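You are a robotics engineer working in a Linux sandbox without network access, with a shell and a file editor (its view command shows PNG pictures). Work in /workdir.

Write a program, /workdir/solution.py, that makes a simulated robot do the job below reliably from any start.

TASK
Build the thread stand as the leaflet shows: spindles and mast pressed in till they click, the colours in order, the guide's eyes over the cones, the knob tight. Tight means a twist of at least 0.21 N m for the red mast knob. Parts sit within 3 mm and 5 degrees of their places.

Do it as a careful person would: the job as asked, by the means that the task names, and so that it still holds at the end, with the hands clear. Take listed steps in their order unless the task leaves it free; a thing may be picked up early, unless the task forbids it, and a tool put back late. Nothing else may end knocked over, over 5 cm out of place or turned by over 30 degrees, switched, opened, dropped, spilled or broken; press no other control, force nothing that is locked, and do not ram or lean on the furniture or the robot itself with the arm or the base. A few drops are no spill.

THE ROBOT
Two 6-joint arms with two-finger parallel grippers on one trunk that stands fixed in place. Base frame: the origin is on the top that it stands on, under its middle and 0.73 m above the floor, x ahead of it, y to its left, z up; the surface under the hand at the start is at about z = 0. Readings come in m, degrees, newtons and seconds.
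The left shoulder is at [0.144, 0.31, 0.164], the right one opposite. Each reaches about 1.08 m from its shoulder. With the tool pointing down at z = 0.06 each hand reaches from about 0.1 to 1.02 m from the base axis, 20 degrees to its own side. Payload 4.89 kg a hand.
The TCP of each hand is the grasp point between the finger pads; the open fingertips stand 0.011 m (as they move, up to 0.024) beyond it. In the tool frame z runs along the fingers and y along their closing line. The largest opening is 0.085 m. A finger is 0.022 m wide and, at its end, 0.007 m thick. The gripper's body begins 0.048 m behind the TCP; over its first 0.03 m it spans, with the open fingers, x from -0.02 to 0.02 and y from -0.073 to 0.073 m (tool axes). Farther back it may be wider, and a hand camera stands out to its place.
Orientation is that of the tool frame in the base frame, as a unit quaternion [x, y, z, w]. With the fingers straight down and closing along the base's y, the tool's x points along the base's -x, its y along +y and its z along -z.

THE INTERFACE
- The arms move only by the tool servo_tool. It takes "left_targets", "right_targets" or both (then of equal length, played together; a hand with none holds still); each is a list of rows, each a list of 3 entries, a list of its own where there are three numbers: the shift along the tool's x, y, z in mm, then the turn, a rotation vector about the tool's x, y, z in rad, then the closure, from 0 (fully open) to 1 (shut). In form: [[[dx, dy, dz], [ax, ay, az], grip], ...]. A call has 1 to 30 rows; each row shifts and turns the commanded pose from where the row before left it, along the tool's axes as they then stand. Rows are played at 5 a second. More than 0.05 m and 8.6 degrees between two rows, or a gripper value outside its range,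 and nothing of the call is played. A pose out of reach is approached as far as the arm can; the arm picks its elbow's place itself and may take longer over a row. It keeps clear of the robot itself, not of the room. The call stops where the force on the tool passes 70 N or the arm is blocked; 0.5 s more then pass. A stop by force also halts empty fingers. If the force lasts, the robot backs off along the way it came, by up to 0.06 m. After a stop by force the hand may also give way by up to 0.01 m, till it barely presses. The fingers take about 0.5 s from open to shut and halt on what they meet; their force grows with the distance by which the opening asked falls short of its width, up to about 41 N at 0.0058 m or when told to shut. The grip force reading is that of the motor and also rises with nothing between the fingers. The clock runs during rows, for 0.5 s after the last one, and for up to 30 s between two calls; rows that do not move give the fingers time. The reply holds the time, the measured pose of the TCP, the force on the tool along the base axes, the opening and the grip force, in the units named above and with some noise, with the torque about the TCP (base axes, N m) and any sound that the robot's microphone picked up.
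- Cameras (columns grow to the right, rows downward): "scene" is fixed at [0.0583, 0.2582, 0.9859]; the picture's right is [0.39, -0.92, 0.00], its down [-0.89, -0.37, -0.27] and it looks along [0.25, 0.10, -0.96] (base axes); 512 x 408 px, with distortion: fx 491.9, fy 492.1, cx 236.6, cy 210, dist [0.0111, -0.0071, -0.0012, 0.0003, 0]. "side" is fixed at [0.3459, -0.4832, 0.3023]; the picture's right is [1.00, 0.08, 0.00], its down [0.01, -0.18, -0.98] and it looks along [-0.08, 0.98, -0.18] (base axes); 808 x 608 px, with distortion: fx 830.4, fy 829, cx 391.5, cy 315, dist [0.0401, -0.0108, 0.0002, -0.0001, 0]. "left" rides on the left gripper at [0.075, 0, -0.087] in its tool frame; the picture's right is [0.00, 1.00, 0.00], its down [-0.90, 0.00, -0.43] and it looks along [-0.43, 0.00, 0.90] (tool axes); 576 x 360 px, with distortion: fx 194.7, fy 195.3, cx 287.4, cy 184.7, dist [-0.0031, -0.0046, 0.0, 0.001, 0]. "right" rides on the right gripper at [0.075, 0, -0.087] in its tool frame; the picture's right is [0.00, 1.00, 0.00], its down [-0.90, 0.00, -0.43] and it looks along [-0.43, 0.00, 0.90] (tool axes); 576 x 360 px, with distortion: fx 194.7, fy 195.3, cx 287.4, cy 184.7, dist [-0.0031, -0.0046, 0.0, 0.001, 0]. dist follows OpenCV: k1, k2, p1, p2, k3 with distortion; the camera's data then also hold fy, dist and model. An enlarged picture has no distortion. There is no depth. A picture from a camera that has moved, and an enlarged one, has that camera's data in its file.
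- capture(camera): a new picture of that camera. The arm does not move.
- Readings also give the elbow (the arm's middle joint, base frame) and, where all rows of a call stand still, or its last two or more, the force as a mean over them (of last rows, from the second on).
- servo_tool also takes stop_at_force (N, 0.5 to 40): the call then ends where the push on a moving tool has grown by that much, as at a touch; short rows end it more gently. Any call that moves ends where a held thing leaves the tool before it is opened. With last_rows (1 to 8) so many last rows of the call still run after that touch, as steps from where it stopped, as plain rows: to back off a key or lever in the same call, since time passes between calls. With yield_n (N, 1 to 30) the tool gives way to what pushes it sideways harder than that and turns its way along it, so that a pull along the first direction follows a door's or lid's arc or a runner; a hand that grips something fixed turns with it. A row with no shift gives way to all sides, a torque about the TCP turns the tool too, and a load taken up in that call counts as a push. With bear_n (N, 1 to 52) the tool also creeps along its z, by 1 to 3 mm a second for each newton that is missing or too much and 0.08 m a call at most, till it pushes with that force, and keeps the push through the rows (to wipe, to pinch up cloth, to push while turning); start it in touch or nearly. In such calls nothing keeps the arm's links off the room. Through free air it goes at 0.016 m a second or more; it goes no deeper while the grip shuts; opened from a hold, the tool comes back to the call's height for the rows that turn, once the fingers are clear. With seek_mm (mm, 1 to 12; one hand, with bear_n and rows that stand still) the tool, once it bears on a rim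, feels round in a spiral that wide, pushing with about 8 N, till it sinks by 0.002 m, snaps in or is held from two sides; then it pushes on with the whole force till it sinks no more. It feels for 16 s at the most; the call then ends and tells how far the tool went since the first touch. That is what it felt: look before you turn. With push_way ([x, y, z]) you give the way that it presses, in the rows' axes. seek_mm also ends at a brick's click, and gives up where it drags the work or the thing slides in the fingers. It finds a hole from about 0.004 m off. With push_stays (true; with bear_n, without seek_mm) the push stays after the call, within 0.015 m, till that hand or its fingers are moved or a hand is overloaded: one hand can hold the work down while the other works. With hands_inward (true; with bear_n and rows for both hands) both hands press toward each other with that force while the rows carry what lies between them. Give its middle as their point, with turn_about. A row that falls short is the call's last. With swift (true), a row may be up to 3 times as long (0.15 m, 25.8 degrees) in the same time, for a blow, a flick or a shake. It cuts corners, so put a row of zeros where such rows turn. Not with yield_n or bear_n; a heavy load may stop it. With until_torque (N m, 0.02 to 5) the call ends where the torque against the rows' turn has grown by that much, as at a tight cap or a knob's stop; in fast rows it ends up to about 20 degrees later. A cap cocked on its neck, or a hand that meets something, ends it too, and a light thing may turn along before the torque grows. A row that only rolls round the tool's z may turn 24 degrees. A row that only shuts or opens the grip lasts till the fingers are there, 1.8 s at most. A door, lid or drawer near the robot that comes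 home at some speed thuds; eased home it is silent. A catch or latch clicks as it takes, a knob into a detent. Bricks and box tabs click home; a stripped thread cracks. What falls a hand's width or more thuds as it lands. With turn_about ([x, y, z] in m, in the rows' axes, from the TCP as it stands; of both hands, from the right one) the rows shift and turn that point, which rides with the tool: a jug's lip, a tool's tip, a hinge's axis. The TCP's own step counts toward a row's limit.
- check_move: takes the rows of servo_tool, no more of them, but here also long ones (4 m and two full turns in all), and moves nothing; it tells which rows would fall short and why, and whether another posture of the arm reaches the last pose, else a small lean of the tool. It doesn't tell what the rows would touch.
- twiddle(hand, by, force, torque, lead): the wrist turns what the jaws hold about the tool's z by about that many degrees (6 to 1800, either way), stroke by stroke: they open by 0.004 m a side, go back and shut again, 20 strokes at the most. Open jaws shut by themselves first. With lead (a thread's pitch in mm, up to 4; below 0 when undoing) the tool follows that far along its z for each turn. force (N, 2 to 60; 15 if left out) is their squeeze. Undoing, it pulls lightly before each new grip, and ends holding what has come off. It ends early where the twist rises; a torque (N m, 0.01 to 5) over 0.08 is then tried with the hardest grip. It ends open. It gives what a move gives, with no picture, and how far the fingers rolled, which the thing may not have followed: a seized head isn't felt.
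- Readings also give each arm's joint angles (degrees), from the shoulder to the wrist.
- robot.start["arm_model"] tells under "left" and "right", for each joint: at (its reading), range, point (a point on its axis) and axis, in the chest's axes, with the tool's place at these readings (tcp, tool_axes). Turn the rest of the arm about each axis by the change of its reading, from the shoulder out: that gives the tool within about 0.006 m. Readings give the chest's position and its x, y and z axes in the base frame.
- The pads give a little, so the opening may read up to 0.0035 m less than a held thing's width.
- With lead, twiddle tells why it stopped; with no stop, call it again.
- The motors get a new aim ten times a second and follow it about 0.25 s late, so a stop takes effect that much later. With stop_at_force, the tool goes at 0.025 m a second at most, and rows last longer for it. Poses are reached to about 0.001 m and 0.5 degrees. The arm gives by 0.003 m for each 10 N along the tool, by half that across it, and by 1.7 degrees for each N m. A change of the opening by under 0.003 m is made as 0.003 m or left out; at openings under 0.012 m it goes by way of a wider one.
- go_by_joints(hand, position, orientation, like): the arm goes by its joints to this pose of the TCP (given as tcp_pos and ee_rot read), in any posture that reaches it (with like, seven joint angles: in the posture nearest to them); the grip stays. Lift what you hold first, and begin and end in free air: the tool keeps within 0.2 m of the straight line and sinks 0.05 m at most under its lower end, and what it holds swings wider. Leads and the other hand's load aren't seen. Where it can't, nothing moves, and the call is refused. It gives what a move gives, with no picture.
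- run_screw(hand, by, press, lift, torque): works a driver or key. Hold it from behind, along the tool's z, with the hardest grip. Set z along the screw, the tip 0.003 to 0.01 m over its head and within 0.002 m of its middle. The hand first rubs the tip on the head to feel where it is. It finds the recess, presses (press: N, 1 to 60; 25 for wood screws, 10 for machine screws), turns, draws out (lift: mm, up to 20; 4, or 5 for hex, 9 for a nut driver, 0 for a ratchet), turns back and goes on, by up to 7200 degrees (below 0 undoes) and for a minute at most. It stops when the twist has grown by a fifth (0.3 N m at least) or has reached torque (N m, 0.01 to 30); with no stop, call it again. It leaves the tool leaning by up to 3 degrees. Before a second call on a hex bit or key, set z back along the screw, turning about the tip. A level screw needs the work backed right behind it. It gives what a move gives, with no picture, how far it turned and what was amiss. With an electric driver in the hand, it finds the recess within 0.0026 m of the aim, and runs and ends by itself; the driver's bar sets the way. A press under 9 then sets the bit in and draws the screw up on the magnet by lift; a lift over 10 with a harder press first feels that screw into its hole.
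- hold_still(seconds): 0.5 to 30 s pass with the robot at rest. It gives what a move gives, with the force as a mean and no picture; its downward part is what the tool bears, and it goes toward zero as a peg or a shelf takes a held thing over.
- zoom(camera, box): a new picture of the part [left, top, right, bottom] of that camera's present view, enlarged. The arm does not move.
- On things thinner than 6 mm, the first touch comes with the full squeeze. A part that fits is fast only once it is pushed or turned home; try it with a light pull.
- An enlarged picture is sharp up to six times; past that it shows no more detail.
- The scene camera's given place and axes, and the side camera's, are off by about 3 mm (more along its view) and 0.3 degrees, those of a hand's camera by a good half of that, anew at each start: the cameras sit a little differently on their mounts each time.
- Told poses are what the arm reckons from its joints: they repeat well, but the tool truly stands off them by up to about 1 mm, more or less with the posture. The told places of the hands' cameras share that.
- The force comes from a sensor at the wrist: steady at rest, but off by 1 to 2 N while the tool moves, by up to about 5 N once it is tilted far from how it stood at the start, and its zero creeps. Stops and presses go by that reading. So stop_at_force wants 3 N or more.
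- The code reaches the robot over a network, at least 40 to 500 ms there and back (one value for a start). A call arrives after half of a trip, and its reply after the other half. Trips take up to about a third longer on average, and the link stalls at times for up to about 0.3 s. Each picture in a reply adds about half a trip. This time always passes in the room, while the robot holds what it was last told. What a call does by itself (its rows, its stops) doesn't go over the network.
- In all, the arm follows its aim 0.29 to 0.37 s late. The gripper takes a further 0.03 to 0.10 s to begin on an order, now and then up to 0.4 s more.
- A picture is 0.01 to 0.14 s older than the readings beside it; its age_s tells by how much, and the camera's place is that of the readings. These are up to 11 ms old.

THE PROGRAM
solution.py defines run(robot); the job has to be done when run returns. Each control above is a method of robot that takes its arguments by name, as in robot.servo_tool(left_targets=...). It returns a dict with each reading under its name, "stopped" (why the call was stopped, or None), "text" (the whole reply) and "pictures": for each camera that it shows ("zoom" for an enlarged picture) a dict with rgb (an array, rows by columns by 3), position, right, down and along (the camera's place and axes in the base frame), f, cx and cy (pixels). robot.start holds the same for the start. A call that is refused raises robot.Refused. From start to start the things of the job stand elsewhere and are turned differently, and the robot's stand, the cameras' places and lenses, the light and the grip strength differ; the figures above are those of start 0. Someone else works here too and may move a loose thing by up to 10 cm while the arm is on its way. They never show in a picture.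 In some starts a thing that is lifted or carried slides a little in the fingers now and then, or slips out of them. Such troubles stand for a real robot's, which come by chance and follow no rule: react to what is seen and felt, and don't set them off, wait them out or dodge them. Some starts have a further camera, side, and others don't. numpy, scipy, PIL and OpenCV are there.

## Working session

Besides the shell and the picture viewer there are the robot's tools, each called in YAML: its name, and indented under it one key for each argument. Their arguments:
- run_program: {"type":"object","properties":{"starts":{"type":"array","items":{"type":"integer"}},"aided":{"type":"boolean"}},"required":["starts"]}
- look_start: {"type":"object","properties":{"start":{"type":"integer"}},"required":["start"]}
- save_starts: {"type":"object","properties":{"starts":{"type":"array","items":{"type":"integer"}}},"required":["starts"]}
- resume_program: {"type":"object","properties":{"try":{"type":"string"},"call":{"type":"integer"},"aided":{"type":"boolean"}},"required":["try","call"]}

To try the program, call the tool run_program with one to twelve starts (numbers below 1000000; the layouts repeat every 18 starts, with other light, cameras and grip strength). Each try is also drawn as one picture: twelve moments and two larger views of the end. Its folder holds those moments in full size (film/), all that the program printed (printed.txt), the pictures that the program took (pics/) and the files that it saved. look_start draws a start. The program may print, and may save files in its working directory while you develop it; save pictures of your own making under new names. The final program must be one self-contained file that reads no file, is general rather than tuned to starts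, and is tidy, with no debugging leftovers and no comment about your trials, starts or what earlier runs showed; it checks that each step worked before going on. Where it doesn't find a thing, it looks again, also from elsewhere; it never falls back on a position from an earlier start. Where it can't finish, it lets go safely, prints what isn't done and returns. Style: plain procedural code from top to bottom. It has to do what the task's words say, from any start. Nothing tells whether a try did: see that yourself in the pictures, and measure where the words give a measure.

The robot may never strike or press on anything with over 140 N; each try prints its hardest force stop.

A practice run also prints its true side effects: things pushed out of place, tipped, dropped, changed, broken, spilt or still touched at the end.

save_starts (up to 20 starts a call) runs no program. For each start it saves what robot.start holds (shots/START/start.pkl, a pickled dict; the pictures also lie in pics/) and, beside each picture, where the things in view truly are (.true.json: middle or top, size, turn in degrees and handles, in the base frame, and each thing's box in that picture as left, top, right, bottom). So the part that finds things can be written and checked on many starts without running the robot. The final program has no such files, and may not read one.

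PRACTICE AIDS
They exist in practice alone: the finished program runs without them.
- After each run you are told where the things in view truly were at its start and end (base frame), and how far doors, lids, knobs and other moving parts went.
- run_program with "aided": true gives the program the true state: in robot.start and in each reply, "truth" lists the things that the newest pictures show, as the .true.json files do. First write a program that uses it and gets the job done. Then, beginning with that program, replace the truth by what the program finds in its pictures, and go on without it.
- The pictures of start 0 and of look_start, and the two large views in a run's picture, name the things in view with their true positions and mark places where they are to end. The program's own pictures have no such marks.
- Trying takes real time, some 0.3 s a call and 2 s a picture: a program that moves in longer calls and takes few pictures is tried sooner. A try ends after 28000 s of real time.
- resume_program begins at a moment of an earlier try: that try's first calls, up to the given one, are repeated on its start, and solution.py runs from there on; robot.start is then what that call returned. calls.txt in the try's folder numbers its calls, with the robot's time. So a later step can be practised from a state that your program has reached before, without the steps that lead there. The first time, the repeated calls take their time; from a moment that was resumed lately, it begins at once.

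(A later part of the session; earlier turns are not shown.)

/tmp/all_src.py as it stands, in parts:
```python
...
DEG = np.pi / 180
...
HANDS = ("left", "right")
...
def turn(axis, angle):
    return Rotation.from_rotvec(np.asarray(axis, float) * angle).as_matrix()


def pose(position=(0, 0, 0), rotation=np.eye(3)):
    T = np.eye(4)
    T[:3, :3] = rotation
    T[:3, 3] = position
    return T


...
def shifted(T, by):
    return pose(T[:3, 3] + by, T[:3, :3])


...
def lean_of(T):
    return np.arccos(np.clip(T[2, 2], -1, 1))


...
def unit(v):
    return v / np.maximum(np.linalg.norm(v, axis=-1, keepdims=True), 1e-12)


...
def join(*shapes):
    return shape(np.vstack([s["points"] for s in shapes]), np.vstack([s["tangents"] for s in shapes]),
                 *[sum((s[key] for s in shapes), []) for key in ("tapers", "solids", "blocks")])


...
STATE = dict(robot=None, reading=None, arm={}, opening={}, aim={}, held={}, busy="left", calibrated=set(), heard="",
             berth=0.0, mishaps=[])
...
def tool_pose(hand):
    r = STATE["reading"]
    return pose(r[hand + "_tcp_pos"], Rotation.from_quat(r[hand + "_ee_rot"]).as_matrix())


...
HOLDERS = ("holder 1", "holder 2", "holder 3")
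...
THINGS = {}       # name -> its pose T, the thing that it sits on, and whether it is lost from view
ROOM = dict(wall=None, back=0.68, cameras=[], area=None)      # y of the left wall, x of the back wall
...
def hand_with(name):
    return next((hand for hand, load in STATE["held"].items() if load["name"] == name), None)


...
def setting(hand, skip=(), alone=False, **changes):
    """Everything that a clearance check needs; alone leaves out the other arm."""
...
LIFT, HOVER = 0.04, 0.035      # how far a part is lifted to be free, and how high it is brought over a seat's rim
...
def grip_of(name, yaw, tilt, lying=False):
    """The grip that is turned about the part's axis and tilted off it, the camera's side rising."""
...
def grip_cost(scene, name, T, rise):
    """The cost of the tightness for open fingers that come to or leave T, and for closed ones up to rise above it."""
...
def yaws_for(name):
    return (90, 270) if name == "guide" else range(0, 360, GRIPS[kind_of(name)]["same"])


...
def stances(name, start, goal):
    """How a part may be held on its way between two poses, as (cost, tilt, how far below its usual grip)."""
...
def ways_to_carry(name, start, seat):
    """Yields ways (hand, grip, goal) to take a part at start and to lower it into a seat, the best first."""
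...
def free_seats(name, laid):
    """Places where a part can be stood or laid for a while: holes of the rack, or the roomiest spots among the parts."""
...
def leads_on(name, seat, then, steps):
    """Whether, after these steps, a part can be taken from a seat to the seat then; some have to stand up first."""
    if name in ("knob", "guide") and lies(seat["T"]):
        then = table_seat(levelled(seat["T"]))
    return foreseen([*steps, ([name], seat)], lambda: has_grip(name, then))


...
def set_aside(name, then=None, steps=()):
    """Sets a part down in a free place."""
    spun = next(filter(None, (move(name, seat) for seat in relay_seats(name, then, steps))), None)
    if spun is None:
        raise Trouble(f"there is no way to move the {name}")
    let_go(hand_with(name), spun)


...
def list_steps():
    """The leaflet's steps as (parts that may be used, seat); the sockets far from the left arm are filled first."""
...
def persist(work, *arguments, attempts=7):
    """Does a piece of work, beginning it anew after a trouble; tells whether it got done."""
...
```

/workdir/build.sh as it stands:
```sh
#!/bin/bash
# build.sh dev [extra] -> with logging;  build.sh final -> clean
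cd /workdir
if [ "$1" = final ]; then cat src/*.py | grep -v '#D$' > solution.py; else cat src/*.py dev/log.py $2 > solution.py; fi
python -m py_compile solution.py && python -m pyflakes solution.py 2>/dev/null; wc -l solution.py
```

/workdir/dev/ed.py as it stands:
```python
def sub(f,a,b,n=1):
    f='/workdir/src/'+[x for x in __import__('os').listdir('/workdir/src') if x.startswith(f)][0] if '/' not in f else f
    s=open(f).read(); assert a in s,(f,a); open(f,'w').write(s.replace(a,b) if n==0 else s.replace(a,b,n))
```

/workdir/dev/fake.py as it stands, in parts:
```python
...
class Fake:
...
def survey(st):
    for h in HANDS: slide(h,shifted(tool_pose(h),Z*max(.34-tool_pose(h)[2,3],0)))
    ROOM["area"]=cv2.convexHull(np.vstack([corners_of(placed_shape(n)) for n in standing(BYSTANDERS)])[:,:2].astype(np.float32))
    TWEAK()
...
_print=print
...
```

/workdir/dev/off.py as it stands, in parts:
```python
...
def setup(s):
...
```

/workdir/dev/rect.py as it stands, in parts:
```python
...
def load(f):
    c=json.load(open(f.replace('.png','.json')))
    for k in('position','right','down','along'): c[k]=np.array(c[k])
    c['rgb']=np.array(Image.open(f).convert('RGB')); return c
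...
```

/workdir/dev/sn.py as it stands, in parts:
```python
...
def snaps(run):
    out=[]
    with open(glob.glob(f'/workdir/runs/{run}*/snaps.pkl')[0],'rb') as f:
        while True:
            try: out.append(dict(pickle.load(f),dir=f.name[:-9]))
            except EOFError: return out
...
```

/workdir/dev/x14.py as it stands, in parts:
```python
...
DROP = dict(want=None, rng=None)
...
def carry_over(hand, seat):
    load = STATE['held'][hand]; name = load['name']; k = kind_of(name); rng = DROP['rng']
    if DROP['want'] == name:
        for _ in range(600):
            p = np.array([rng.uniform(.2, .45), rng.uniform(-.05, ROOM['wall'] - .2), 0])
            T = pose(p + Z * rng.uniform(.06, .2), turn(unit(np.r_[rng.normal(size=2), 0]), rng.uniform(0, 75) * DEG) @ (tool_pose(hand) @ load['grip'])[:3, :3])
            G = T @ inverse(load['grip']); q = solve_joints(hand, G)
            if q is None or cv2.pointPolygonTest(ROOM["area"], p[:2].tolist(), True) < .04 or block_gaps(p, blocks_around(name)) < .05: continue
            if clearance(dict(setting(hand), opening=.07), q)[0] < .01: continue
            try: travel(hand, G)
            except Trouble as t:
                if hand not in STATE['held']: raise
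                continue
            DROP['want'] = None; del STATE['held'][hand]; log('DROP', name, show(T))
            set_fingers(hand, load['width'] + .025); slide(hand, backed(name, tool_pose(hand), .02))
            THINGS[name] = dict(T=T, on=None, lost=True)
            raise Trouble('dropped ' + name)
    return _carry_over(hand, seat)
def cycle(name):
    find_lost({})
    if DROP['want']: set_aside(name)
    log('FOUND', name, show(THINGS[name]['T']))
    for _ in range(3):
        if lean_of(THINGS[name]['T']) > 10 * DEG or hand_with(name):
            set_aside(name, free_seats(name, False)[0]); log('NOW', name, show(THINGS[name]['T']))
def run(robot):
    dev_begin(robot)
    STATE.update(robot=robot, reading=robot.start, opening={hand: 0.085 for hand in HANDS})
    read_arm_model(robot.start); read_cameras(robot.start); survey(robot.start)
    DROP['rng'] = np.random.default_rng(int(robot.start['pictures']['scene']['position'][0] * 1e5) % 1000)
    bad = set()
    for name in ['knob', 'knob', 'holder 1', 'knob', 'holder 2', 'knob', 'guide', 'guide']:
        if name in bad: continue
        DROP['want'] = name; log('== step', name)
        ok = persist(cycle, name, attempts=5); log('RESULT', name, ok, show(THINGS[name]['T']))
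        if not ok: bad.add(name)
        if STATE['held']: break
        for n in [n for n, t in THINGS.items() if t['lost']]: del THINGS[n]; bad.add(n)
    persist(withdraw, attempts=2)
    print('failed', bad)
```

run_program:
  starts: [56,57,67]
  aided: true

```text
start 56: the program ran to its end; ended at 1466 s after 564 calls; force stops 0; side effects: none; picture: runs/029_start56/film.png
truly, at the start (base frame, m): thread stand base middle [0.301, 0.244, 0.021], turned -89.0 degrees; black cone holder middle [0.307, 0.03, 0.018], turned -79.0 degrees; pink thread cone middle [0.47, -0.005, 0.054], turned 168.0 degrees; black cone holder middle [0.163, 0.301, 0.018], turned -111.0 degrees; cream thread cone middle [0.122, 0.09, 0.054], turned -78.0 degrees; black cone holder middle [0.461, 0.101, 0.018], turned -78.0 degrees; teal thread cone middle [0.301, -0.061, 0.054], turned 0.0 degrees; white thread guide middle [0.441, 0.247, 0.009], turned -82.0 degrees; steel spindle middle [0.198, 0.425, 0.055], turned -98.0 degrees; steel spindle middle [0.248, 0.417, 0.055], turned -98.0 degrees; steel spindle middle [0.297, 0.41, 0.055], turned -98.0 degrees; square mast middle [0.349, 0.402, 0.124], turned -98.0 degrees; red mast knob middle [0.474, 0.505, 0.01], turned 108.0 degrees; spindle block middle [0.272, 0.414, 0.017], turned -98.0 degrees; red drum middle [0.425, -0.15, 0.026], turned -90.0 degrees; thread stand leaflet middle [0.618, 0.259, 0.133], turned -91.0 degrees
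truly, at the end (base frame, m): thread stand base middle [0.301, 0.244, 0.021], turned -89.0 degrees; black cone holder middle [0.243, -0.03, 0.018], turned -92.0 degrees; pink thread cone middle [0.47, -0.005, 0.054], turned 168.0 degrees; black cone holder middle [0.163, 0.301, 0.018], turned -111.0 degrees; cream thread cone middle [0.121, 0.09, 0.054], turned -79.0 degrees; black cone holder middle [0.388, 0.075, 0.018], turned -83.0 degrees; teal thread cone middle [0.301, -0.061, 0.054], turned 0.0 degrees; white thread guide middle [0.401, 0.149, 0.025], turned -85.0 degrees; steel spindle middle [0.198, 0.425, 0.055], turned -98.0 degrees; steel spindle middle [0.248, 0.417, 0.055], turned -98.0 degrees; steel spindle middle [0.297, 0.41, 0.055], turned -98.0 degrees; square mast middle [0.349, 0.402, 0.124], turned -98.0 degrees; red mast knob middle [0.092, -0.004, 0.01], turned 136.0 degrees; blue tape roll middle [0.29, -0.15, 0.024], turned -90.0 degrees; dispenser frame middle [0.312, -0.352, 0.038], turned -90.0 degrees; rubber roller middle [0.27, -0.505, 0.037], turned -90.0 degrees
dropped knob
there is no way to move the knob
there is no way to move the knob
there is no way to move the knob
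there is no way to move the knob
dropped holder 1
dropped holder 2
dropped guide
the guide is nowhere to be seen
the guide is nowhere to be seen
the guide is nowhere to be seen
the guide is nowhere to be seen
failed {'knob', 'guide'}

start 57: the program ran to its end; ended at 208 s after 117 calls; force stops 0; side effects: none; picture: runs/029_start57/film.png
truly, at the start (base frame, m): thread stand base middle [0.273, 0.35, 0.021], turned 76.0 degrees; black cone holder middle [0.164, 0.177, 0.018], turned 70.0 degrees; pink thread cone middle [0.442, 0.207, 0.054], turned -60.0 degrees; black cone holder middle [0.353, 0.183, 0.018], turned -99.0 degrees; cream thread cone middle [0.261, 0.151, 0.054], turned -134.0 degrees; black cone holder middle [0.468, 0.088, 0.018], turned -178.0 degrees; teal thread cone middle [0.052, 0.152, 0.054], turned 117.0 degrees; white thread guide middle [0.451, 0.391, 0.009], turned -95.0 degrees; steel spindle middle [0.255, 0.558, 0.055], turned -94.0 degrees; steel spindle middle [0.305, 0.555, 0.055], turned -94.0 degrees; steel spindle middle [0.354, 0.551, 0.055], turned -94.0 degrees; square mast middle [0.407, 0.547, 0.124], turned -94.0 degrees; red mast knob middle [0.407, 0.625, 0.01], turned 83.0 degrees; red drum middle [0.425, -0.05, 0.026], turned -90.0 degrees; blue tape roll middle [0.29, -0.05, 0.024], turned -90.0 degrees; white spacer middle [0.455, -0.165, 0.004], turned -90.0 degrees
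truly, at the end (base frame, m): thread stand base middle [0.273, 0.35, 0.021], turned 76.0 degrees; black cone holder middle [0.164, 0.177, 0.018], turned 70.0 degrees; pink thread cone middle [0.442, 0.207, 0.054], turned -60.0 degrees; black cone holder middle [0.313, 0.096, 0.018], turned -111.0 degrees; cream thread cone middle [0.261, 0.151, 0.054], turned -134.0 degrees; black cone holder middle [0.324, 0.19, 0.018], turned 176.0 degrees; teal thread cone middle [0.052, 0.152, 0.054], turned 117.0 degrees; white thread guide middle [0.392, 0.138, 0.009], turned -93.0 degrees; steel spindle middle [0.255, 0.558, 0.055], turned -94.0 degrees; steel spindle middle [0.305, 0.555, 0.055], turned -94.0 degrees; steel spindle middle [0.354, 0.551, 0.055], turned -94.0 degrees; square mast middle [0.407, 0.547, 0.124], turned -94.0 degrees; red mast knob middle [0.407, 0.625, 0.01], turned 83.0 degrees; thread stand leaflet middle [0.619, 0.306, 0.133], turned -89.0 degrees; red drum middle [0.425, -0.05, 0.026], turned -90.0 degrees; blue tape roll middle [0.29, -0.05, 0.024], turned -90.0 degrees
there is no way to move the knob
there is no way to move the knob
there is no way to move the knob
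there is no way to move the knob
there is no way to move the knob
dropped holder 1
dropped holder 2
dropped guide
dropped guide
failed {'knob'}

start 67: the program ran to its end; ended at 1316 s after 583 calls; force stops 0; side effects: none; picture: runs/029_start67/film.png
truly, at the start (base frame, m): thread stand base middle [0.21, 0.263, 0.021], turned -11.0 degrees; black cone holder middle [0.347, -0.017, 0.018], turned -8.0 degrees; pink thread cone middle [0.512, -0.03, 0.054], turned -98.0 degrees; black cone holder middle [0.293, 0.08, 0.018], turned -58.0 degrees; cream thread cone middle [0.161, 0.019, 0.054], turned 34.0 degrees; black cone holder middle [0.395, 0.095, 0.018], turned -98.0 degrees; teal thread cone middle [0.106, 0.124, 0.054], turned 10.0 degrees; white thread guide middle [0.432, 0.278, 0.009], turned -75.0 degrees; steel spindle middle [0.201, 0.498, 0.055], turned -105.0 degrees; steel spindle middle [0.249, 0.485, 0.055], turned -105.0 degrees; steel spindle middle [0.297, 0.472, 0.055], turned -105.0 degrees; square mast middle [0.348, 0.459, 0.124], turned -105.0 degrees; red mast knob middle [0.47, 0.459, 0.01], turned 92.0 degrees; thread stand leaflet middle [0.622, 0.264, 0.133], turned -91.0 degrees; spindle block middle [0.273, 0.478, 0.017], turned -105.0 degrees; red drum middle [0.425, -0.15, 0.026], turned -90.0 degrees
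truly, at the end (base frame, m): thread stand base middle [0.21, 0.263, 0.021], turned -11.0 degrees; black cone holder middle [0.451, 0.182, 0.018], turned -23.0 degrees; pink thread cone middle [0.512, -0.03, 0.054], turned -98.0 degrees; black cone holder middle [0.293, 0.08, 0.018], turned -58.0 degrees; cream thread cone middle [0.161, 0.019, 0.054], turned 34.0 degrees; black cone holder middle [0.36, 0.049, 0.018], turned -168.0 degrees; teal thread cone middle [0.106, 0.124, 0.054], turned 10.0 degrees; white thread guide middle [0.362, 0.104, 0.011], turned -101.0 degrees; steel spindle middle [0.201, 0.498, 0.055], turned -105.0 degrees; steel spindle middle [0.249, 0.485, 0.055], turned -105.0 degrees; steel spindle middle [0.297, 0.472, 0.055], turned -105.0 degrees; square mast middle [0.348, 0.459, 0.124], turned -105.0 degrees; red mast knob middle [0.127, 0.579, 0.014], turned -16.0 degrees; thread stand leaflet middle [0.622, 0.264, 0.133], turned -91.0 degrees; spindle block middle [0.273, 0.478, 0.017], turned -105.0 degrees; red drum middle [0.425, -0.15, 0.026], turned -90.0 degrees
dropped knob
dropped knob
the knob is nowhere to be seen
the knob is nowhere to be seen
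the knob is nowhere to be seen
the knob is nowhere to be seen
dropped holder 1
there is no way to move the holder 1
there is no way to move the holder 1
there is no way to move the holder 1
there is no way to move the holder 1
dropped holder 2
dropped guide
there is no way to move the guide
there is no way to move the guide
there is no way to move the guide
there is no way to move the guide
there is no way to move the guide
failed {'guide', 'knob', 'holder 1'}
```

```bash
cd /workdir && for s in 56 57 67; do echo "--- $s"; grep -E "== step|DROP|FOUND|NOW|RESULT|TRUE|  fallen|  way|trouble" runs/029_start$s/log.txt | uniq | cut -c1-150 | awk '!(/fallen/ && ++n>12)' | head -70; done
```

```text
--- 56
== step knob
      TRUE blue tape roll [0.29, -0.15, 0.024] -90.0 0
  way knob right tilt 30 [True, True, True, True]
      TRUE red mast knob [0.474, 0.505, 0.05] 109.0 0
      TRUE red mast knob [0.205, 0.068, 0.164] 109.0 15
DROP knob (201.9,68.5,155.9) y-4.5 l15.2
      TRUE red mast knob [0.093, -0.003, 0.011] 135.0 175
!! trouble dropped knob
      TRUE dispenser frame [0.312, -0.352, 0.038] -90.0 0
FOUND knob (93.0,-4.3,22.5) y158.6 l179.6
!! trouble there is no way to move the knob
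FOUND knob (93.0,-4.3,22.5) y158.6 l179.6
!! trouble there is no way to move the knob
FOUND knob (93.0,-4.3,22.5) y158.6 l179.6
!! trouble there is no way to move the knob
FOUND knob (93.0,-4.3,22.5) y158.6 l179.6
!! trouble there is no way to move the knob
RESULT knob False (93.0,-4.3,22.5) y158.6 l179.6
== step holder 1
  way holder 1 right tilt 0 [True, True, True, True]
      TRUE black cone holder [0.461, 0.101, 0.058] -79.0 0
      TRUE black cone holder [0.382, 0.073, 0.172] -78.0 7
DROP holder 1 (384.6,73.3,155.4) y-0.2 l7.3
      TRUE black cone holder [0.388, 0.075, 0.018] -83.0 0
!! trouble dropped holder 1
FOUND holder 1 (389.0,73.7,0.2) y0.0 l0.0
RESULT holder 1 True (389.0,73.7,0.2) y0.0 l0.0
== step holder 2
  way holder 2 right tilt 0 [True, True, True, True]
      TRUE white spacer [0.455, -0.265, 0.004] -90.0 0
      TRUE black cone holder [0.307, 0.03, 0.058] -79.0 0
      TRUE black cone holder [0.269, 0.021, 0.19] -75.0 32
DROP holder 2 (262.8,15.0,175.4) y-4.6 l31.5
      TRUE black cone holder [0.243, -0.03, 0.018] -92.0 0
!! trouble dropped holder 2
FOUND holder 2 (243.7,-31.3,0.2) y0.0 l0.0
RESULT holder 2 True (243.7,-31.3,0.2) y0.0 l0.0
== step guide
  way guide right tilt 15 [True, True, True, True]
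      TRUE white thread guide [0.441, 0.247, 0.049] -82.0 0
      TRUE white thread guide [0.401, 0.143, 0.121] -82.0 27
DROP guide (431.1,151.6,112.0) y-82.3 l26.9
      TRUE white thread guide [0.401, 0.149, 0.025] -85.0 23
!! trouble dropped guide
  fallen guide 0.64 [292.0, 349.0, 55.0] l50 -> 0.13 [294.0, 357.0, 44.0] l83
  fallen guide 0.60 [253.0, 352.0, 52.0] l42 -> 0.17 [254.0, 367.0, 41.0] l107
  fallen guide 0.56 [325.0, 565.0, 38.0] l48 -> 0.23 [332.0, 561.0, 39.0] l117
  fallen guide 0.55 [360.0, 565.0, 38.0] l48 -> 0.20 [375.0, 561.0, 40.0] l113
  fallen guide 0.51 [255.0, 565.0, 38.0] l49 -> 0.31 [289.0, 568.0, 39.0] l117
  fallen guide 0.57 [252.0, 566.0, 38.0] l49 -> 0.37 [234.0, 559.0, 39.0] l116
  fallen guide 0.50 [322.0, 566.0, 38.0] l48 -> 0.19 [279.0, 559.0, 39.0] l116
  fallen guide 0.46 [212.0, 566.0, 38.0] l48 ->
      TRUE cork brake disc [0.455, -0.335, 0.004] -90.0 0
      TRUE rubber roller [0.27, -0.505, 0.037] -90.0 0
!! trouble the guide is nowhere to be seen
  fallen guide 0.58 [282.0, 567.0, 41.0] l54 ->
  fallen guide 0.53 [347.0, 565.0, 38.0] l48 -> 0.30 [309.0, 567.0, 38.0] l119
  fallen guide 0.49 [227.0, 565.0, 39.0] l49 ->
  fallen guide 0.56 [249.0, 566.0, 38.0] l48 -> 0.28 [281.0, 570.0, 39.0] l115
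!! trouble the guide is nowhere to be seen
      TRUE dispenser leaflet [0.629, -0.35, 0.133] -90.0 0
!! trouble the guide is nowhere to be seen
!! trouble the guide is nowhere to be seen
RESULT guide False (431.1,151.6,112.0) y-82.3 l26.9
--- 57
== step knob
!! trouble there is no way to move the knob
RESULT knob False (407.1,624.5,-0.0) y6.8 l0.0
== step holder 1
      TRUE thread stand leaflet [0.619, 0.306, 0.133] -89.0 0
  way holder 1 right tilt 0 [True, True, True, True]
      TRUE black cone holder [0.352, 0.183, 0.058] -99.0 0
      TRUE black cone holder [0.342, 0.139, 0.118] -89.0 48
DROP holder 1 (334.5,128.3,104.9) y-9.8 l47.9
      TRUE black cone holder [0.313, 0.096, 0.018] -111.0 0
!! trouble dropped holder 1
FOUND holder 1 (313.1,96.6,0.1) y-0.0 l0.0
RESULT holder 1 True (313.1,96.6,0.1) y-0.0 l0.0
== step holder 2
  way holder 2 right tilt 0 [True, True, True, True]
      TRUE black cone holder [0.468, 0.089, 0.058] -178.0 0
      TRUE black cone holder [0.339, 0.195, 0.101] -178.0 0
DROP holder 2 (340.0,194.6,84.0) y-0.0 l0.3
      TRUE black cone holder [0.324, 0.19, 0.018] 176.0 0
!! trouble dropped holder 2
FOUND holder 2 (324.2,189.9,-0.0) y0.0 l0.0
RESULT holder 2 True (324.2,189.9,-0.0) y0.0 l0.0
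== step guide
  way guide right tilt 15 [True, True, True, True]
      TRUE white thread guide [0.451, 0.391, 0.049] -95.0 0
      TRUE white thread guide [0.383, 0.335, 0.11] -95.0 1
DROP guide (412.8,332.3,100.5) y-95.0 l0.5
      TRUE white thread guide [0.395, 0.338, 0.009] -92.0 0
!! trouble dropped guide
FOUND guide (425.2,336.8,-0.1) y-91.9 l0.0
RESULT guide True (425.2,336.8,-0.1) y-91.9 l0.0
== step guide
  way guide right tilt 15 [True, True, True, True]
      TRUE white thread guide [0.395, 0.338, 0.049] -92.0 0
      TRUE white thread guide [0.4, 0.115, 0.126] -104.0 53
DROP guide (414.9,122.9,99.4) y-103.3 l52.8
      TRUE white thread guide [0.392, 0.138, 0.009] -93.0 0
!! trouble dropped guide
FOUND guide (422.7,136.7,0.0) y-92.7 l0.1
RESULT guide True (422.7,136.7,0.0) y-92.7 l0.1
--- 67
== step knob
      TRUE blue tape roll [0.29, -0.15, 0.024] -90.0 0
  way knob right tilt 15 [True, True, True, True]
      TRUE red mast knob [0.47, 0.459, 0.049] 91.0 1
      TRUE red mast knob [0.432, 0.381, 0.081] 90.0 16
DROP knob (429.9,382.4,72.6) y26.2 l15.7
      TRUE red mast knob [0.43, 0.448, 0.012] 78.0 36
!! trouble dropped knob
  fallen knob 0.63 [430.0, 450.0, 13.0] l35 -> 0.84 [430.0, 447.0, 13.0] l34
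FOUND knob (424.6,446.7,4.4) y-84.0 l34.3
  way knob right tilt 45 [True, True, True, True]
      TRUE red mast knob [0.431, 0.447, 0.053] 78.0 36
      TRUE red mast knob [0.284, 0.38, 0.142] -126.0 27
      TRUE red mast knob [0.24, 0.391, 0.044] -154.0 1
      TRUE red mast knob [0.24, 0.391, 0.012] -154.0 1
NOW knob (240.2,390.8,0.8) y49.6 l0.1
RESULT knob True (240.2,390.8,0.8) y49.6 l0.1
== step knob
  way knob right tilt 0 [True, True, True, True]
      TRUE red mast knob [0.24, 0.391, 0.051] -153.0 0
      TRUE red mast knob [0.241, 0.394, 0.156] -153.0 11
DROP knob (239.9,394.5,146.0) y49.7 l11.4
      TRUE red mast knob [0.127, 0.579, 0.015] -16.0 90
!! trouble dropped knob
      TRUE white spacer [0.455, -0.265, 0.004] -90.0 0
      TRUE dispenser frame [0.312, -0.352, 0.038] -90.0 0
      TRUE rubber roller [0.27, -0.505, 0.037] -90.0 0
      TRUE black brake knob [0.455, -0.405, 0.01] -90.0 0
      TRUE cork brake disc [0.455, -0.335, 0.004] -90.0 0
      TRUE guide sleeve [0.34, -0.505, 0.037] -90.0 0
  fallen knob 0.63 [290.0, -402.0, 16.0] l90 -> 0.31 [272.0, -377.0, 16.0] l90
!! trouble the knob is nowhere to be seen
  fallen knob 0.50 [289.0, -401.0, 16.0] l90 -> 0.37 [278.0, -383.0, 16.0] l90
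!! trouble the knob is nowhere to be seen
  fallen knob 0.60 [289.0, -401.0, 16.0] l90 -> 0.37 [278.0, -383.0, 16.0] l90
!! trouble the knob is nowhere to be seen
  fallen knob 0.61 [288.0, -400.0, 16.0] l90 -> 0.34 [273.0, -384.0, 16.0] l90
!! trouble the knob is nowhere to be seen
RESULT knob False (239.9,394.5,146.0) y49.7 l11.4
== step holder 1
  way holder 1 right tilt 0 [True, True, True, True]
      TRUE black cone holder [0.395, 0.095, 0.058] -98.0 0
      TRUE black cone holder [0.428, 0.004, 0.135] -88.0 58
DROP holder 1 (442.5,7.3,124.7) y-11.9 l58.4
      TRUE black cone holder [0.36, 0.049, 0.018] -168.0 180
!! trouble dropped holder 1
  fallen holder 1 0.85 [360.0, 49.0, 18.0] l180 -> 0.79 [360.0, 49.0, 18.0] l180
FOUND holder 1 (360.4,48.8,36.1) y148.4 l180.0
!! trouble there is no way to move the holder 1
FOUND holder 1 (360.4,48.8,36.1) y148.4 l180.0
!! trouble there is no way to move the holder 1
FOUND holder 1 (360.4,48.8,36.1) y148.4 l180.0
!! trouble there is no way to move the holder 1
FOUND holder 1 (360.4,48.8,36.1) y148.4 l180.0
!! trouble there is no way to move the holder 1
RESULT holder 1 False (360.4,48.8,36.1) y148.4 l180.0
== step holder 2
  way holder 2 right tilt 0 [True, True, True, True]
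      TRUE black cone holder [0.347, -0.017, 0.058] -8.0 0
      TRUE black cone holder [0.393, 0.109, 0.198] -11.0 26
DROP holder 2 (398.7,115.5,183.0) y-2.9 l26.0
      TRUE black cone holder [0.451, 0.182, 0.018] -23.0 0
!! trouble dropped holder 2
FOUND holder 2 (451.4,182.7,-0.1) y-0.0 l0.0
RESULT holder 2 True (451.4,182.7,-0.1) y-0.0 l0.0
== step guide
  way guide right tilt 15 [True, True, True, True]
      TRUE white thread guide [0.432, 0.278, 0.049] -74.0 0
      TRUE white thread guide [0.338, 0.137, 0.109] -76.0 58
DROP guide (370.0,138.7,105.2) y-76.1 l58.5
```

```bash
cd /workdir && grep -E "== step|DROP|FOUND|NOW|RESULT|TRUE|  fallen|  way|trouble" runs/029_start67/log.txt | tail -16 | uniq | cut -c1-150 | head -8; cat > /tmp/t4.py <<'E'
exec(open('/workdir/dev/fake.py').read())
def last_snap(run,name):
    f=open(f'/workdir/runs/{run}/snaps.pkl','rb'); out=None
    while True:
        try: d=pickle.load(f)
        except EOFError: return out
        if lean_of(d['things'].get(name,dict(T=np.eye(4)))['T'])>2.5 and out is None: out=d
name='holder 1'
d=last_snap('029_start67',name)
st=setup(13); r=Fake(st); STATE.update(robot=r,calibrated=set(HANDS),mishaps=[]); survey(st)
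THINGS.clear(); THINGS.update(d['things']); ROOM.update(d['room']); T=THINGS[name]['T']
for hand in HANDS:
    scene=setting(hand,[name],alone=True)
    _print('   ',hand,{tilt:int(sum(grip_cost(scene,name,T@shifted(grip_of(name,yaw,tilt,True),-Z*low),LIFT)<np.inf for yaw in yaws_for(name))) for _,tilt,low in stances(name,T,T)+[(0,180,0)]})
then=free_seats(name,False)[0]; _print(then['T'][:3,3])
for then in (then,list_steps()[3][1]):
    seats=free_seats(name,True); good=[s for s in seats if leads_on(name,s,then,())]
    ok=[bool(next(ways_to_carry(name,T,s),None)) for s in good[:60]]
    _print('   seats',len(seats),len({tuple(np.round(s['T'][:2,3],1)) for s in seats}),'lead on',len(good),''.join('.X'[o] for o in ok))
E
python /tmp/t4.py
```

```text
== step guide
  way guide right tilt 15 [True, True, True, True]
      TRUE white thread guide [0.432, 0.278, 0.049] -74.0 0
      TRUE white thread guide [0.338, 0.137, 0.109] -76.0 58
DROP guide (370.0,138.7,105.2) y-76.1 l58.5
      TRUE white thread guide [0.362, 0.104, 0.011] -101.0 3
!! trouble dropped guide
FOUND guide (392.5,97.4,0.2) y-99.7 l0.1
    left {150: 17, -120: 2, 135: 10, -135: 8, 120: 0, -150: 13, 165: 19, 180: 21}
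    right {150: 17, -120: 2, 135: 9, -135: 11, 120: 0, -150: 13, 165: 18, 180: 21}
[0.415 0.11  0.   ]
   seats 150 11 lead on 0 
   seats 150 11 lead on 43 XXXXXX.XXXX..X.XXX..XXX..XXXXXXXXXXXXXXXXXX
```

```bash
cd /workdir && python - <<'E'
exec(open('dev/ed.py').read())
sub('./dev/x14.py',"T = pose(p + Z * rng.uniform(.06, .2), turn(unit(np.r_[rng.normal(size=2), 0]), rng.uniform(0, 75) * DEG) @ (tool_pose(hand) @ load['grip'])[:3, :3])",
 "T = pose(p + Z * (.04 + _ * 1e-5), turn(unit(np.r_[rng.normal(size=2), 0]), rng.uniform(135, 180) * DEG) @ turn(Z, rng.uniform(0, 7)))")
sub('./dev/x14.py',"range(600)","range(9000)")
sub('./dev/x14.py',"    if DROP['want']: set_aside(name)\n","""    global TILTS
    if DROP['want']:
        keep, TILTS = TILTS, (60,)
        try: set_aside(name)
        finally: TILTS = keep
""")
sub('./dev/x14.py',"""        if lean_of(THINGS[name]['T']) > 10 * DEG or hand_with(name):
            set_aside(name, free_seats(name, False)[0])""","""        if lean_of(THINGS[name]['T']) > (140 if name in HOLDERS else 10) * DEG or hand_with(name):
            set_aside(name, [s for n, s in list_steps() if name in n][0])""")
sub('./dev/x14.py',"""['knob', 'knob', 'holder 1', 'knob', 'holder 2', 'knob', 'guide', 'guide']:
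        if name in bad: continue""","""['knob', 'holder 1', 'knob', 'holder 2', 'guide']:
        if name in bad: continue
        if name == 'knob': persist(set_aside, name, attempts=1)""")
sub('./dev/x14.py',"attempts=5","attempts=3")
E
./build.sh dev dev/x14.py
```

```text
2310 solution.py
```

run_program:
  starts: [56,67]
  aided: true

```text
start 56: the program ran to its end; ended at 480 s after 223 calls; force stops 0; side effects: none; picture: runs/030_start56/film.png
truly, at the start (base frame, m): thread stand base middle [0.301, 0.244, 0.021], turned -89.0 degrees; black cone holder middle [0.307, 0.03, 0.018], turned -79.0 degrees; pink thread cone middle [0.47, -0.005, 0.054], turned 168.0 degrees; black cone holder middle [0.163, 0.301, 0.018], turned -111.0 degrees; cream thread cone middle [0.122, 0.09, 0.054], turned -78.0 degrees; black cone holder middle [0.461, 0.101, 0.018], turned -78.0 degrees; teal thread cone middle [0.301, -0.061, 0.054], turned 0.0 degrees; white thread guide middle [0.441, 0.247, 0.009], turned -82.0 degrees; steel spindle middle [0.198, 0.425, 0.055], turned -98.0 degrees; steel spindle middle [0.248, 0.417, 0.055], turned -98.0 degrees; steel spindle middle [0.297, 0.41, 0.055], turned -98.0 degrees; square mast middle [0.349, 0.402, 0.124], turned -98.0 degrees; red mast knob middle [0.474, 0.505, 0.01], turned 108.0 degrees; spindle block middle [0.272, 0.414, 0.017], turned -98.0 degrees; red drum middle [0.425, -0.15, 0.026], turned -90.0 degrees; thread stand leaflet middle [0.618, 0.259, 0.133], turned -91.0 degrees
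truly, at the end (base frame, m): thread stand base middle [0.301, 0.244, 0.021], turned -89.0 degrees; black cone holder middle [0.239, 0.04, 0.018], turned -93.0 degrees; pink thread cone middle [0.47, -0.005, 0.054], turned 168.0 degrees; black cone holder middle [0.163, 0.301, 0.018], turned -111.0 degrees; cream thread cone middle [0.122, 0.09, 0.054], turned -78.0 degrees; black cone holder middle [0.461, 0.101, 0.018], turned -78.0 degrees; teal thread cone middle [0.301, -0.061, 0.054], turned 0.0 degrees; white thread guide middle [0.441, 0.247, 0.009], turned -82.0 degrees; steel spindle middle [0.198, 0.425, 0.055], turned -98.0 degrees; steel spindle middle [0.248, 0.417, 0.055], turned -98.0 degrees; steel spindle middle [0.297, 0.41, 0.055], turned -98.0 degrees; square mast middle [0.349, 0.402, 0.124], turned -98.0 degrees; red mast knob middle [0.413, 0.45, 0.014], turned 141.0 degrees; blue tape roll middle [0.29, -0.15, 0.024], turned -90.0 degrees; red drum middle [0.425, -0.15, 0.026], turned -90.0 degrees; spindle block middle [0.272, 0.414, 0.017], turned -98.0 degrees
dropped knob
there is no way to move the holder 1
there is no way to move the holder 1
there is no way to move the holder 1
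dropped knob
the knob is not between the fingers
there is no way to move the knob
there is no way to move the guide
there is no way to move the guide
there is no way to move the guide
failed {'knob', 'holder 1', 'guide'}

start 67: the program ran to its end; ended at 330 s after 159 calls; force stops 0; side effects: none; picture: runs/030_start67/film.png
truly, at the start (base frame, m): thread stand base middle [0.21, 0.263, 0.021], turned -11.0 degrees; black cone holder middle [0.347, -0.017, 0.018], turned -8.0 degrees; pink thread cone middle [0.512, -0.03, 0.054], turned -98.0 degrees; black cone holder middle [0.293, 0.08, 0.018], turned -58.0 degrees; cream thread cone middle [0.161, 0.019, 0.054], turned 34.0 degrees; black cone holder middle [0.395, 0.095, 0.018], turned -98.0 degrees; teal thread cone middle [0.106, 0.124, 0.054], turned 10.0 degrees; white thread guide middle [0.432, 0.278, 0.009], turned -75.0 degrees; steel spindle middle [0.201, 0.498, 0.055], turned -105.0 degrees; steel spindle middle [0.249, 0.485, 0.055], turned -105.0 degrees; steel spindle middle [0.297, 0.472, 0.055], turned -105.0 degrees; square mast middle [0.348, 0.459, 0.124], turned -105.0 degrees; red mast knob middle [0.47, 0.459, 0.01], turned 92.0 degrees; thread stand leaflet middle [0.622, 0.264, 0.133], turned -91.0 degrees; spindle block middle [0.273, 0.478, 0.017], turned -105.0 degrees; red drum middle [0.425, -0.15, 0.026], turned -90.0 degrees
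truly, at the end (base frame, m): thread stand base middle [0.21, 0.263, 0.021], turned -11.0 degrees; black cone holder middle [0.38, 0.004, 0.018], turned -4.0 degrees; pink thread cone middle [0.512, -0.03, 0.054], turned -98.0 degrees; black cone holder middle [0.293, 0.08, 0.018], turned -58.0 degrees; cream thread cone middle [0.161, 0.019, 0.054], turned 34.0 degrees; black cone holder middle [0.25, 0.372, 0.02], turned -41.0 degrees; teal thread cone middle [0.106, 0.124, 0.054], turned 10.0 degrees; white thread guide middle [0.432, 0.278, 0.009], turned -75.0 degrees; steel spindle middle [0.201, 0.498, 0.055], turned -105.0 degrees; steel spindle middle [0.249, 0.485, 0.055], turned -105.0 degrees; steel spindle middle [0.297, 0.472, 0.055], turned -105.0 degrees; square mast middle [0.348, 0.459, 0.124], turned -105.0 degrees; red mast knob middle [0.415, 0.11, 0.01], turned 133.0 degrees; red drum middle [0.425, -0.15, 0.026], turned -90.0 degrees; blue tape roll middle [0.29, -0.15, 0.024], turned -90.0 degrees; thread stand leaflet middle [0.622, 0.264, 0.133], turned -91.0 degrees
dropped holder 1
there is no way to move the knob
there is no way to move the knob
there is no way to move the knob
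there is no way to move the guide
there is no way to move the guide
there is no way to move the guide
failed {'knob', 'guide'}
```

```bash
cd /workdir && for s in 56 67; do echo "--- $s"; grep -E "== step|DROP|FOUND|NOW|RESULT|TRUE (red mast|black cone|white thread)|  fallen|  way|trouble" runs/030_start$s/log.txt | uniq | sed 's/True, True, True, True//; s/^ *//' | cut -c1-120 | awk '!(/fallen/ && ++n>12)' | head -90; done
```

```text
--- 56
way knob right tilt 30 []
TRUE red mast knob [0.474, 0.505, 0.049] 108.0 0
TRUE red mast knob [0.168, 0.181, 0.044] 173.0 0
TRUE red mast knob [0.17, 0.18, 0.011] 174.0 1
== step knob
way knob left tilt 60 []
TRUE red mast knob [0.17, 0.18, 0.05] 173.0 0
TRUE red mast knob [0.223, 0.061, 0.122] 168.0 140
DROP knob (218.1,56.5,129.7) y-65.9 l139.0
TRUE red mast knob [0.223, 0.245, 0.013] 88.0 170
TRUE red mast knob [0.221, 0.246, 0.01] 86.0 180
!! trouble dropped knob
FOUND knob (221.8,241.9,-0.0) y-24.1 l0.0
RESULT knob True (221.8,241.9,-0.0) y-24.1 l0.0
== step holder 1
!! trouble there is no way to move the holder 1
RESULT holder 1 False (461.5,100.0,-0.0) y0.0 l0.0
way knob right tilt 0 []
TRUE red mast knob [0.221, 0.247, 0.049] 85.0 180
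TRUE red mast knob [0.17, 0.18, 0.047] 83.0 180
TRUE red mast knob [0.171, 0.181, 0.014] 82.0 180
TRUE red mast knob [0.171, 0.181, 0.01] 82.0 180
== step knob
way knob left tilt 60 []
TRUE red mast knob [0.171, 0.181, 0.05] 82.0 180
TRUE red mast knob [0.377, 0.125, 0.119] -63.0 42
TRUE red mast knob [0.377, 0.125, 0.107] -63.0 42
DROP knob (376.0,117.7,116.3) y33.3 l137.7
TRUE red mast knob [0.494, 0.207, 0.015] 99.0 87
TRUE red mast knob [0.497, 0.21, 0.014] 85.0 90
!! trouble dropped knob
fallen knob 0.75 [496.0, 209.0, 15.0] l90 -> 0.78 [497.0, 209.0, 15.0] l90
FOUND knob (486.6,210.4,15.0) y84.7 l89.9
way knob right tilt 90 []
TRUE red mast knob [0.497, 0.21, 0.053] 76.0 94
TRUE red mast knob [0.17, 0.18, 0.051] 81.0 94
TRUE red mast knob [0.17, 0.18, 0.019] 81.0 94
TRUE red mast knob [0.17, 0.18, 0.016] 81.0 94
NOW knob (159.6,179.7,15.8) y91.5 l90.9
way knob right tilt 45 []
TRUE red mast knob [0.169, 0.18, 0.054] 91.0 90
TRUE red mast knob [0.41, 0.452, 0.015] 141.0 90
!! trouble the knob is not between the fingers
TRUE red mast knob [0.413, 0.45, 0.015] 141.0 90
fallen knob 0.87 [415.0, 448.0, 16.0] l90 -> 0.82 [415.0, 449.0, 16.0] l90
FOUND knob (408.7,441.0,15.6) y141.3 l90.2
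!! trouble there is no way to move the knob
RESULT knob False (408.7,441.0,15.6) y141.3 l90.2
== step holder 2
way holder 2 right tilt 60 []
TRUE black cone holder [0.307, 0.03, 0.058] -79.0 0
TRUE black cone holder [0.239, 0.04, 0.052] -94.0 0
TRUE black cone holder [0.239, 0.04, 0.02] -93.0 0
FOUND holder 2 (239.8,40.1,0.3) y-14.1 l0.0
RESULT holder 2 True (239.8,40.1,0.3) y-14.1 l0.0
== step guide
!! trouble there is no way to move the guide
RESULT guide False (471.1,250.7,0.0) y-81.6 l0.0
--- 67
way knob right tilt 15 []
TRUE red mast knob [0.47, 0.46, 0.05] 91.0 0
TRUE red mast knob [0.24, 0.391, 0.045] 132.0 0
TRUE red mast knob [0.24, 0.391, 0.013] 128.0 0
TRUE red mast knob [0.24, 0.39, 0.01] 128.0 0
== step knob
way knob right tilt 60 []
TRUE red mast knob [0.24, 0.39, 0.05] 128.0 0
TRUE red mast knob [0.204, 0.111, 0.041] 118.0 1
TRUE red mast knob [0.203, 0.111, 0.011] 117.0 0
FOUND knob (204.0,110.4,0.5) y48.9 l0.6
RESULT knob True (204.0,110.4,0.5) y48.9 l0.6
== step holder 1
way holder 1 left tilt 60 []
TRUE black cone holder [0.396, 0.095, 0.058] -99.0 0
TRUE black cone holder [0.246, 0.34, 0.216] 123.0 118
TRUE black cone holder [0.256, 0.382, 0.106] 117.0 138
DROP holder 1 (242.3,383.6,119.7) y34.9 l138.0
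TRUE black cone holder [0.212, 0.37, 0.02] -144.0 114
TRUE black cone holder [0.25, 0.372, 0.02] -41.0 114
!! trouble dropped holder 1
fallen holder 1 0.76 [250.0, 372.0, 20.0] l114 -> 0.75 [250.0, 372.0, 20.0] l114
FOUND holder 1 (256.7,386.8,27.4) y-22.8 l114.1
RESULT holder 1 True (256.7,386.8,27.4) y-22.8 l114.1
way knob left tilt 0 []
TRUE red mast knob [0.203, 0.111, 0.05] 117.0 0
TRUE red mast knob [0.415, 0.11, 0.045] 131.0 1
TRUE red mast knob [0.415, 0.11, 0.012] 133.0 1
== step knob
!! trouble there is no way to move the knob
RESULT knob False (415.4,110.3,0.7) y65.1 l0.4
== step holder 2
way holder 2 left tilt 60 []
TRUE black cone holder [0.347, -0.017, 0.058] -8.0 0
TRUE black cone holder [0.38, 0.005, 0.053] -4.0 0
TRUE black cone holder [0.38, 0.005, 0.021] -4.0 0
TRUE black cone holder [0.38, 0.004, 0.018] -4.0 0
FOUND holder 2 (380.0,4.9,0.0) y4.0 l0.1
RESULT holder 2 True (380.0,4.9,0.0) y4.0 l0.1
== step guide
!! trouble there is no way to move the guide
RESULT guide False (461.4,285.7,0.0) y-74.6 l0.0
```

```bash
cd /workdir && grep -n -A14 -m1 "trouble dropped knob" runs/030_start56/log.txt | cut -c1-170; grep -n -B16 -m1 "not between" runs/030_start56/log.txt | cut -c1-210; cat dev/sn.py; sed -n 20,35p src/20_shapes.py
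```

```text
121:!! trouble dropped knob
122-  place knob 0.31 (221.7,244.9,-0.0) y-1.1 l0.0
123-    #77 t186 l n16  [218.1, 56.4, 240.1] F [0.5, -0.3, -0.2] w55.7 
124-  place knob 0.33 (222.9,242.1,-0.0) y2.1 l0.0
125-  locate #80 knob a0.91 s1.00 (221.8,241.9,-0.0) y-24.1 l0.0 d[-1.1, -0.2, -0.0, 0.0, 0.0, -26.2]
126-    #81 t191 l n8  [221.6, 241.5, 170.1] F [-0.2, -0.3, -0.1] w55.7 
127-  locate #82 knob a0.69 s0.96 (222.5,245.1,0.0) y-31.9 l0.0 d[0.6, 3.2, 0.0, 0.0, 0.0, -7.8]
128-  locate #83 knob a0.51 s0.97 (221.4,244.8,20.3) y168.0 l179.1 d[-0.5, 2.9, 0.3, -0.9, -0.0, 12.1]
129-FOUND knob (221.8,241.9,-0.0) y-24.1 l0.0
130-RESULT knob True (221.8,241.9,-0.0) y-24.1 l0.0
131-== step holder 1
132-!! trouble there is no way to move the holder 1
133-!! trouble there is no way to move the holder 1
134-!! trouble there is no way to move the holder 1
135-RESULT holder 1 False (461.5,100.0,-0.0) y0.0 l0.0
255-  around holder 1 0.00 0.00 0.0
256-  around holder 2 0.91 0.09 0.2
257-  around holder 3 0.85 1.00 0.8
258-  around knob 0.88 1.00 0.3
259-  locate #169 knob a0.78 s1.00 (160.3,179.6,15.8) y93.1 l90.9 d[0.7, -0.1, 0.1, -0.0, -0.0, 1.6]
260-    #170 t382 r n5  [216.1, 183.3, 54.8] F [-0.5, -0.9, 2.5] w48.3 
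261-  locate #171 knob a0.72 s1.00 (160.6,180.1,16.3) y92.1 l90.9 d[0.3, 0.4, 0.4, 0.0, -0.0, -1.1]
262-    #172 t384 r n1  [216.3, 183.2, 54.9] F [-0.3, 0.0, 1.7] w48.3 
263-    #173 t386 r n8 {'stop_at_force': 5} [189.3, 180.9, 29.3] F [-0.6, -0.2, 1.6] w48.3 
264-    #174 t387 r n1  [189.4, 180.9, 29.4] F [-0.8, -0.4, 1.5] w48.3 
265-    #175 t390 r n6 {'stop_at_force': 3} [189.3, 181.0, 24.0] F [0.1, -0.1, 2.1] w48.3 
266-    #176 t391 r n1  [189.7, 181.6, 24.9] F [1.8, 1.1, 3.5] w28.3 
267-      TRUE red mast knob [0.169, 0.18, 0.054] 91.0 90
268-    #177 t393 r n5  [189.6, 181.2, 64.1] F [-0.4, -0.3, 2.0] w28.3 
269-      TRUE red mast knob [0.41, 0.452, 0.015] 141.0 90
270-    #179 t400 r n27  [445.1, 382.8, 89.8] F [0.1, -0.6, -1.0] w0.0 ['heard: thud', 'stopped in row 26 (right hand): the held thing left the tool']
271:!! trouble the knob is not between the fingers
exec(open('/workdir/dev/off.py').read())
def snaps(run):
    out=[]
    with open(glob.glob(f'/workdir/runs/{run}*/snaps.pkl')[0],'rb') as f:
        while True:
            try: out.append(dict(pickle.load(f),dir=f.name[:-9]))
            except EOFError: return out
def restore(s):
    """sets the globals as they were and gives the view"""
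    THINGS.clear(); THINGS.update({k:dict(v) for k,v in s['things'].items()}); ROOM.update(s['room']); MOUNTS.update(s['mounts'])
    STATE.update(held={k:dict(v) for k,v in s['held'].items()},opening=dict(s['opening']),arm=s['arm'],reading=s['reading'])
    SHAPES.update(posts=fixed_posts(), plate=at(bar(196, 60, 80, 110), -23)); SHAPES["robot"] = join(SHAPES["posts"], SHAPES["plate"])
    v=dict(s['view']); k=sum(l.split()[-1] in('capture','zoom') and int(l.split()[0])<=s['n'] for l in open(s['dir']+'calls.txt')); fs=sorted((f for f in glob.glob(s['dir']+'pics/*.png') if '/000_' not in f),key=lambda f:int(f.split('/')[-1].split('_')[0]))[k-1:]
    m=make_view(v['name'],load(fs[0])); v.update(image=m['image'],gx=m['gx'],gy=m['gy'],mask=cv2.imdecode(v['mask'],0)); return v
OFF=1
def picture(s,T=None,k=1.0):
    v=restore(s); n=s['name']
    return overlay(v,[(assembly(n),s['T'] if T is None else T)],k,solids_around(*family(n)),f"#{s['n']} {s['what']} {n}")
if sys.argv[0].endswith('sn.py'):
    S=snaps(sys.argv[1]); want=list(map(int,sys.argv[2:])); ims=[picture(s) for s in S if s['n'] in want and s['what']!='slid']
    sheet(ims,min(3,len(ims)),560)
    "holder": join(disc(28, 0, 28, 4), taper(17, 4, 17, 17), taper(17, 17, 13.5, 36), ring(17, 4),
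                   ring(13.5, 36), ring(5.4, 36), ring(5.4, 0)),
    "cone": join(taper(26, 0, 26, 6), ring(26, 0), taper(26, 6, 20, 95), ring(20, 95), disc(10.5, 95, 9, 108),
                 ring(5.9, 108)),
    "mast": join(bar(14, 14, 0, 200, 4), bar(10, 10, 200, 216), taper(2.9, 216, 2.9, 228), ring(2.2, 228)),
    "guide": join(bar(25, 25, 0, 18), outline(rectangle(10.5, 10.5), 18), at(bar(12, 43, 0, 8), 0, -34),
                  *[at(bar(51, 9.7, 0, 8.3), x, -64) for x in (-34, 34)], *[at(EYE, x, -64) for x in SOCKET_X]),
    "knob": join(outline(LOBES, 19.5), outline(LOBES, 5), dict(taper(14.2, 5, 14.2, 19.5), tapers=[], blocks=[]),
                 dict(taper(7.5, 0, 7.5, 5), blocks=[]), ring(7.5, 0), ring(3.1, 0), block(32, 32, 0, 20, True)),
    "rack": bar(210, 60, 0, 34, 6),
    "drum": join(disc(43, 0, 43, 3), taper(36, 3, 36, 52), ring(33, 52), ring(11.5, 52)),
    "roll": join(disc(48, 0, 48, 48), ring(37, 48)),
    "leaflet": join(moved(join(outline(rectangle(420, 305), 0, 10), prism(rectangle(420, 305), -2, 0),
                               block(420, 305, -40, 0)), pose((0, 0.0763, 0.132), turn(X, 60 * DEG))),
                    at(block(420, 90, 0, 180), 0, 148)),
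}
```

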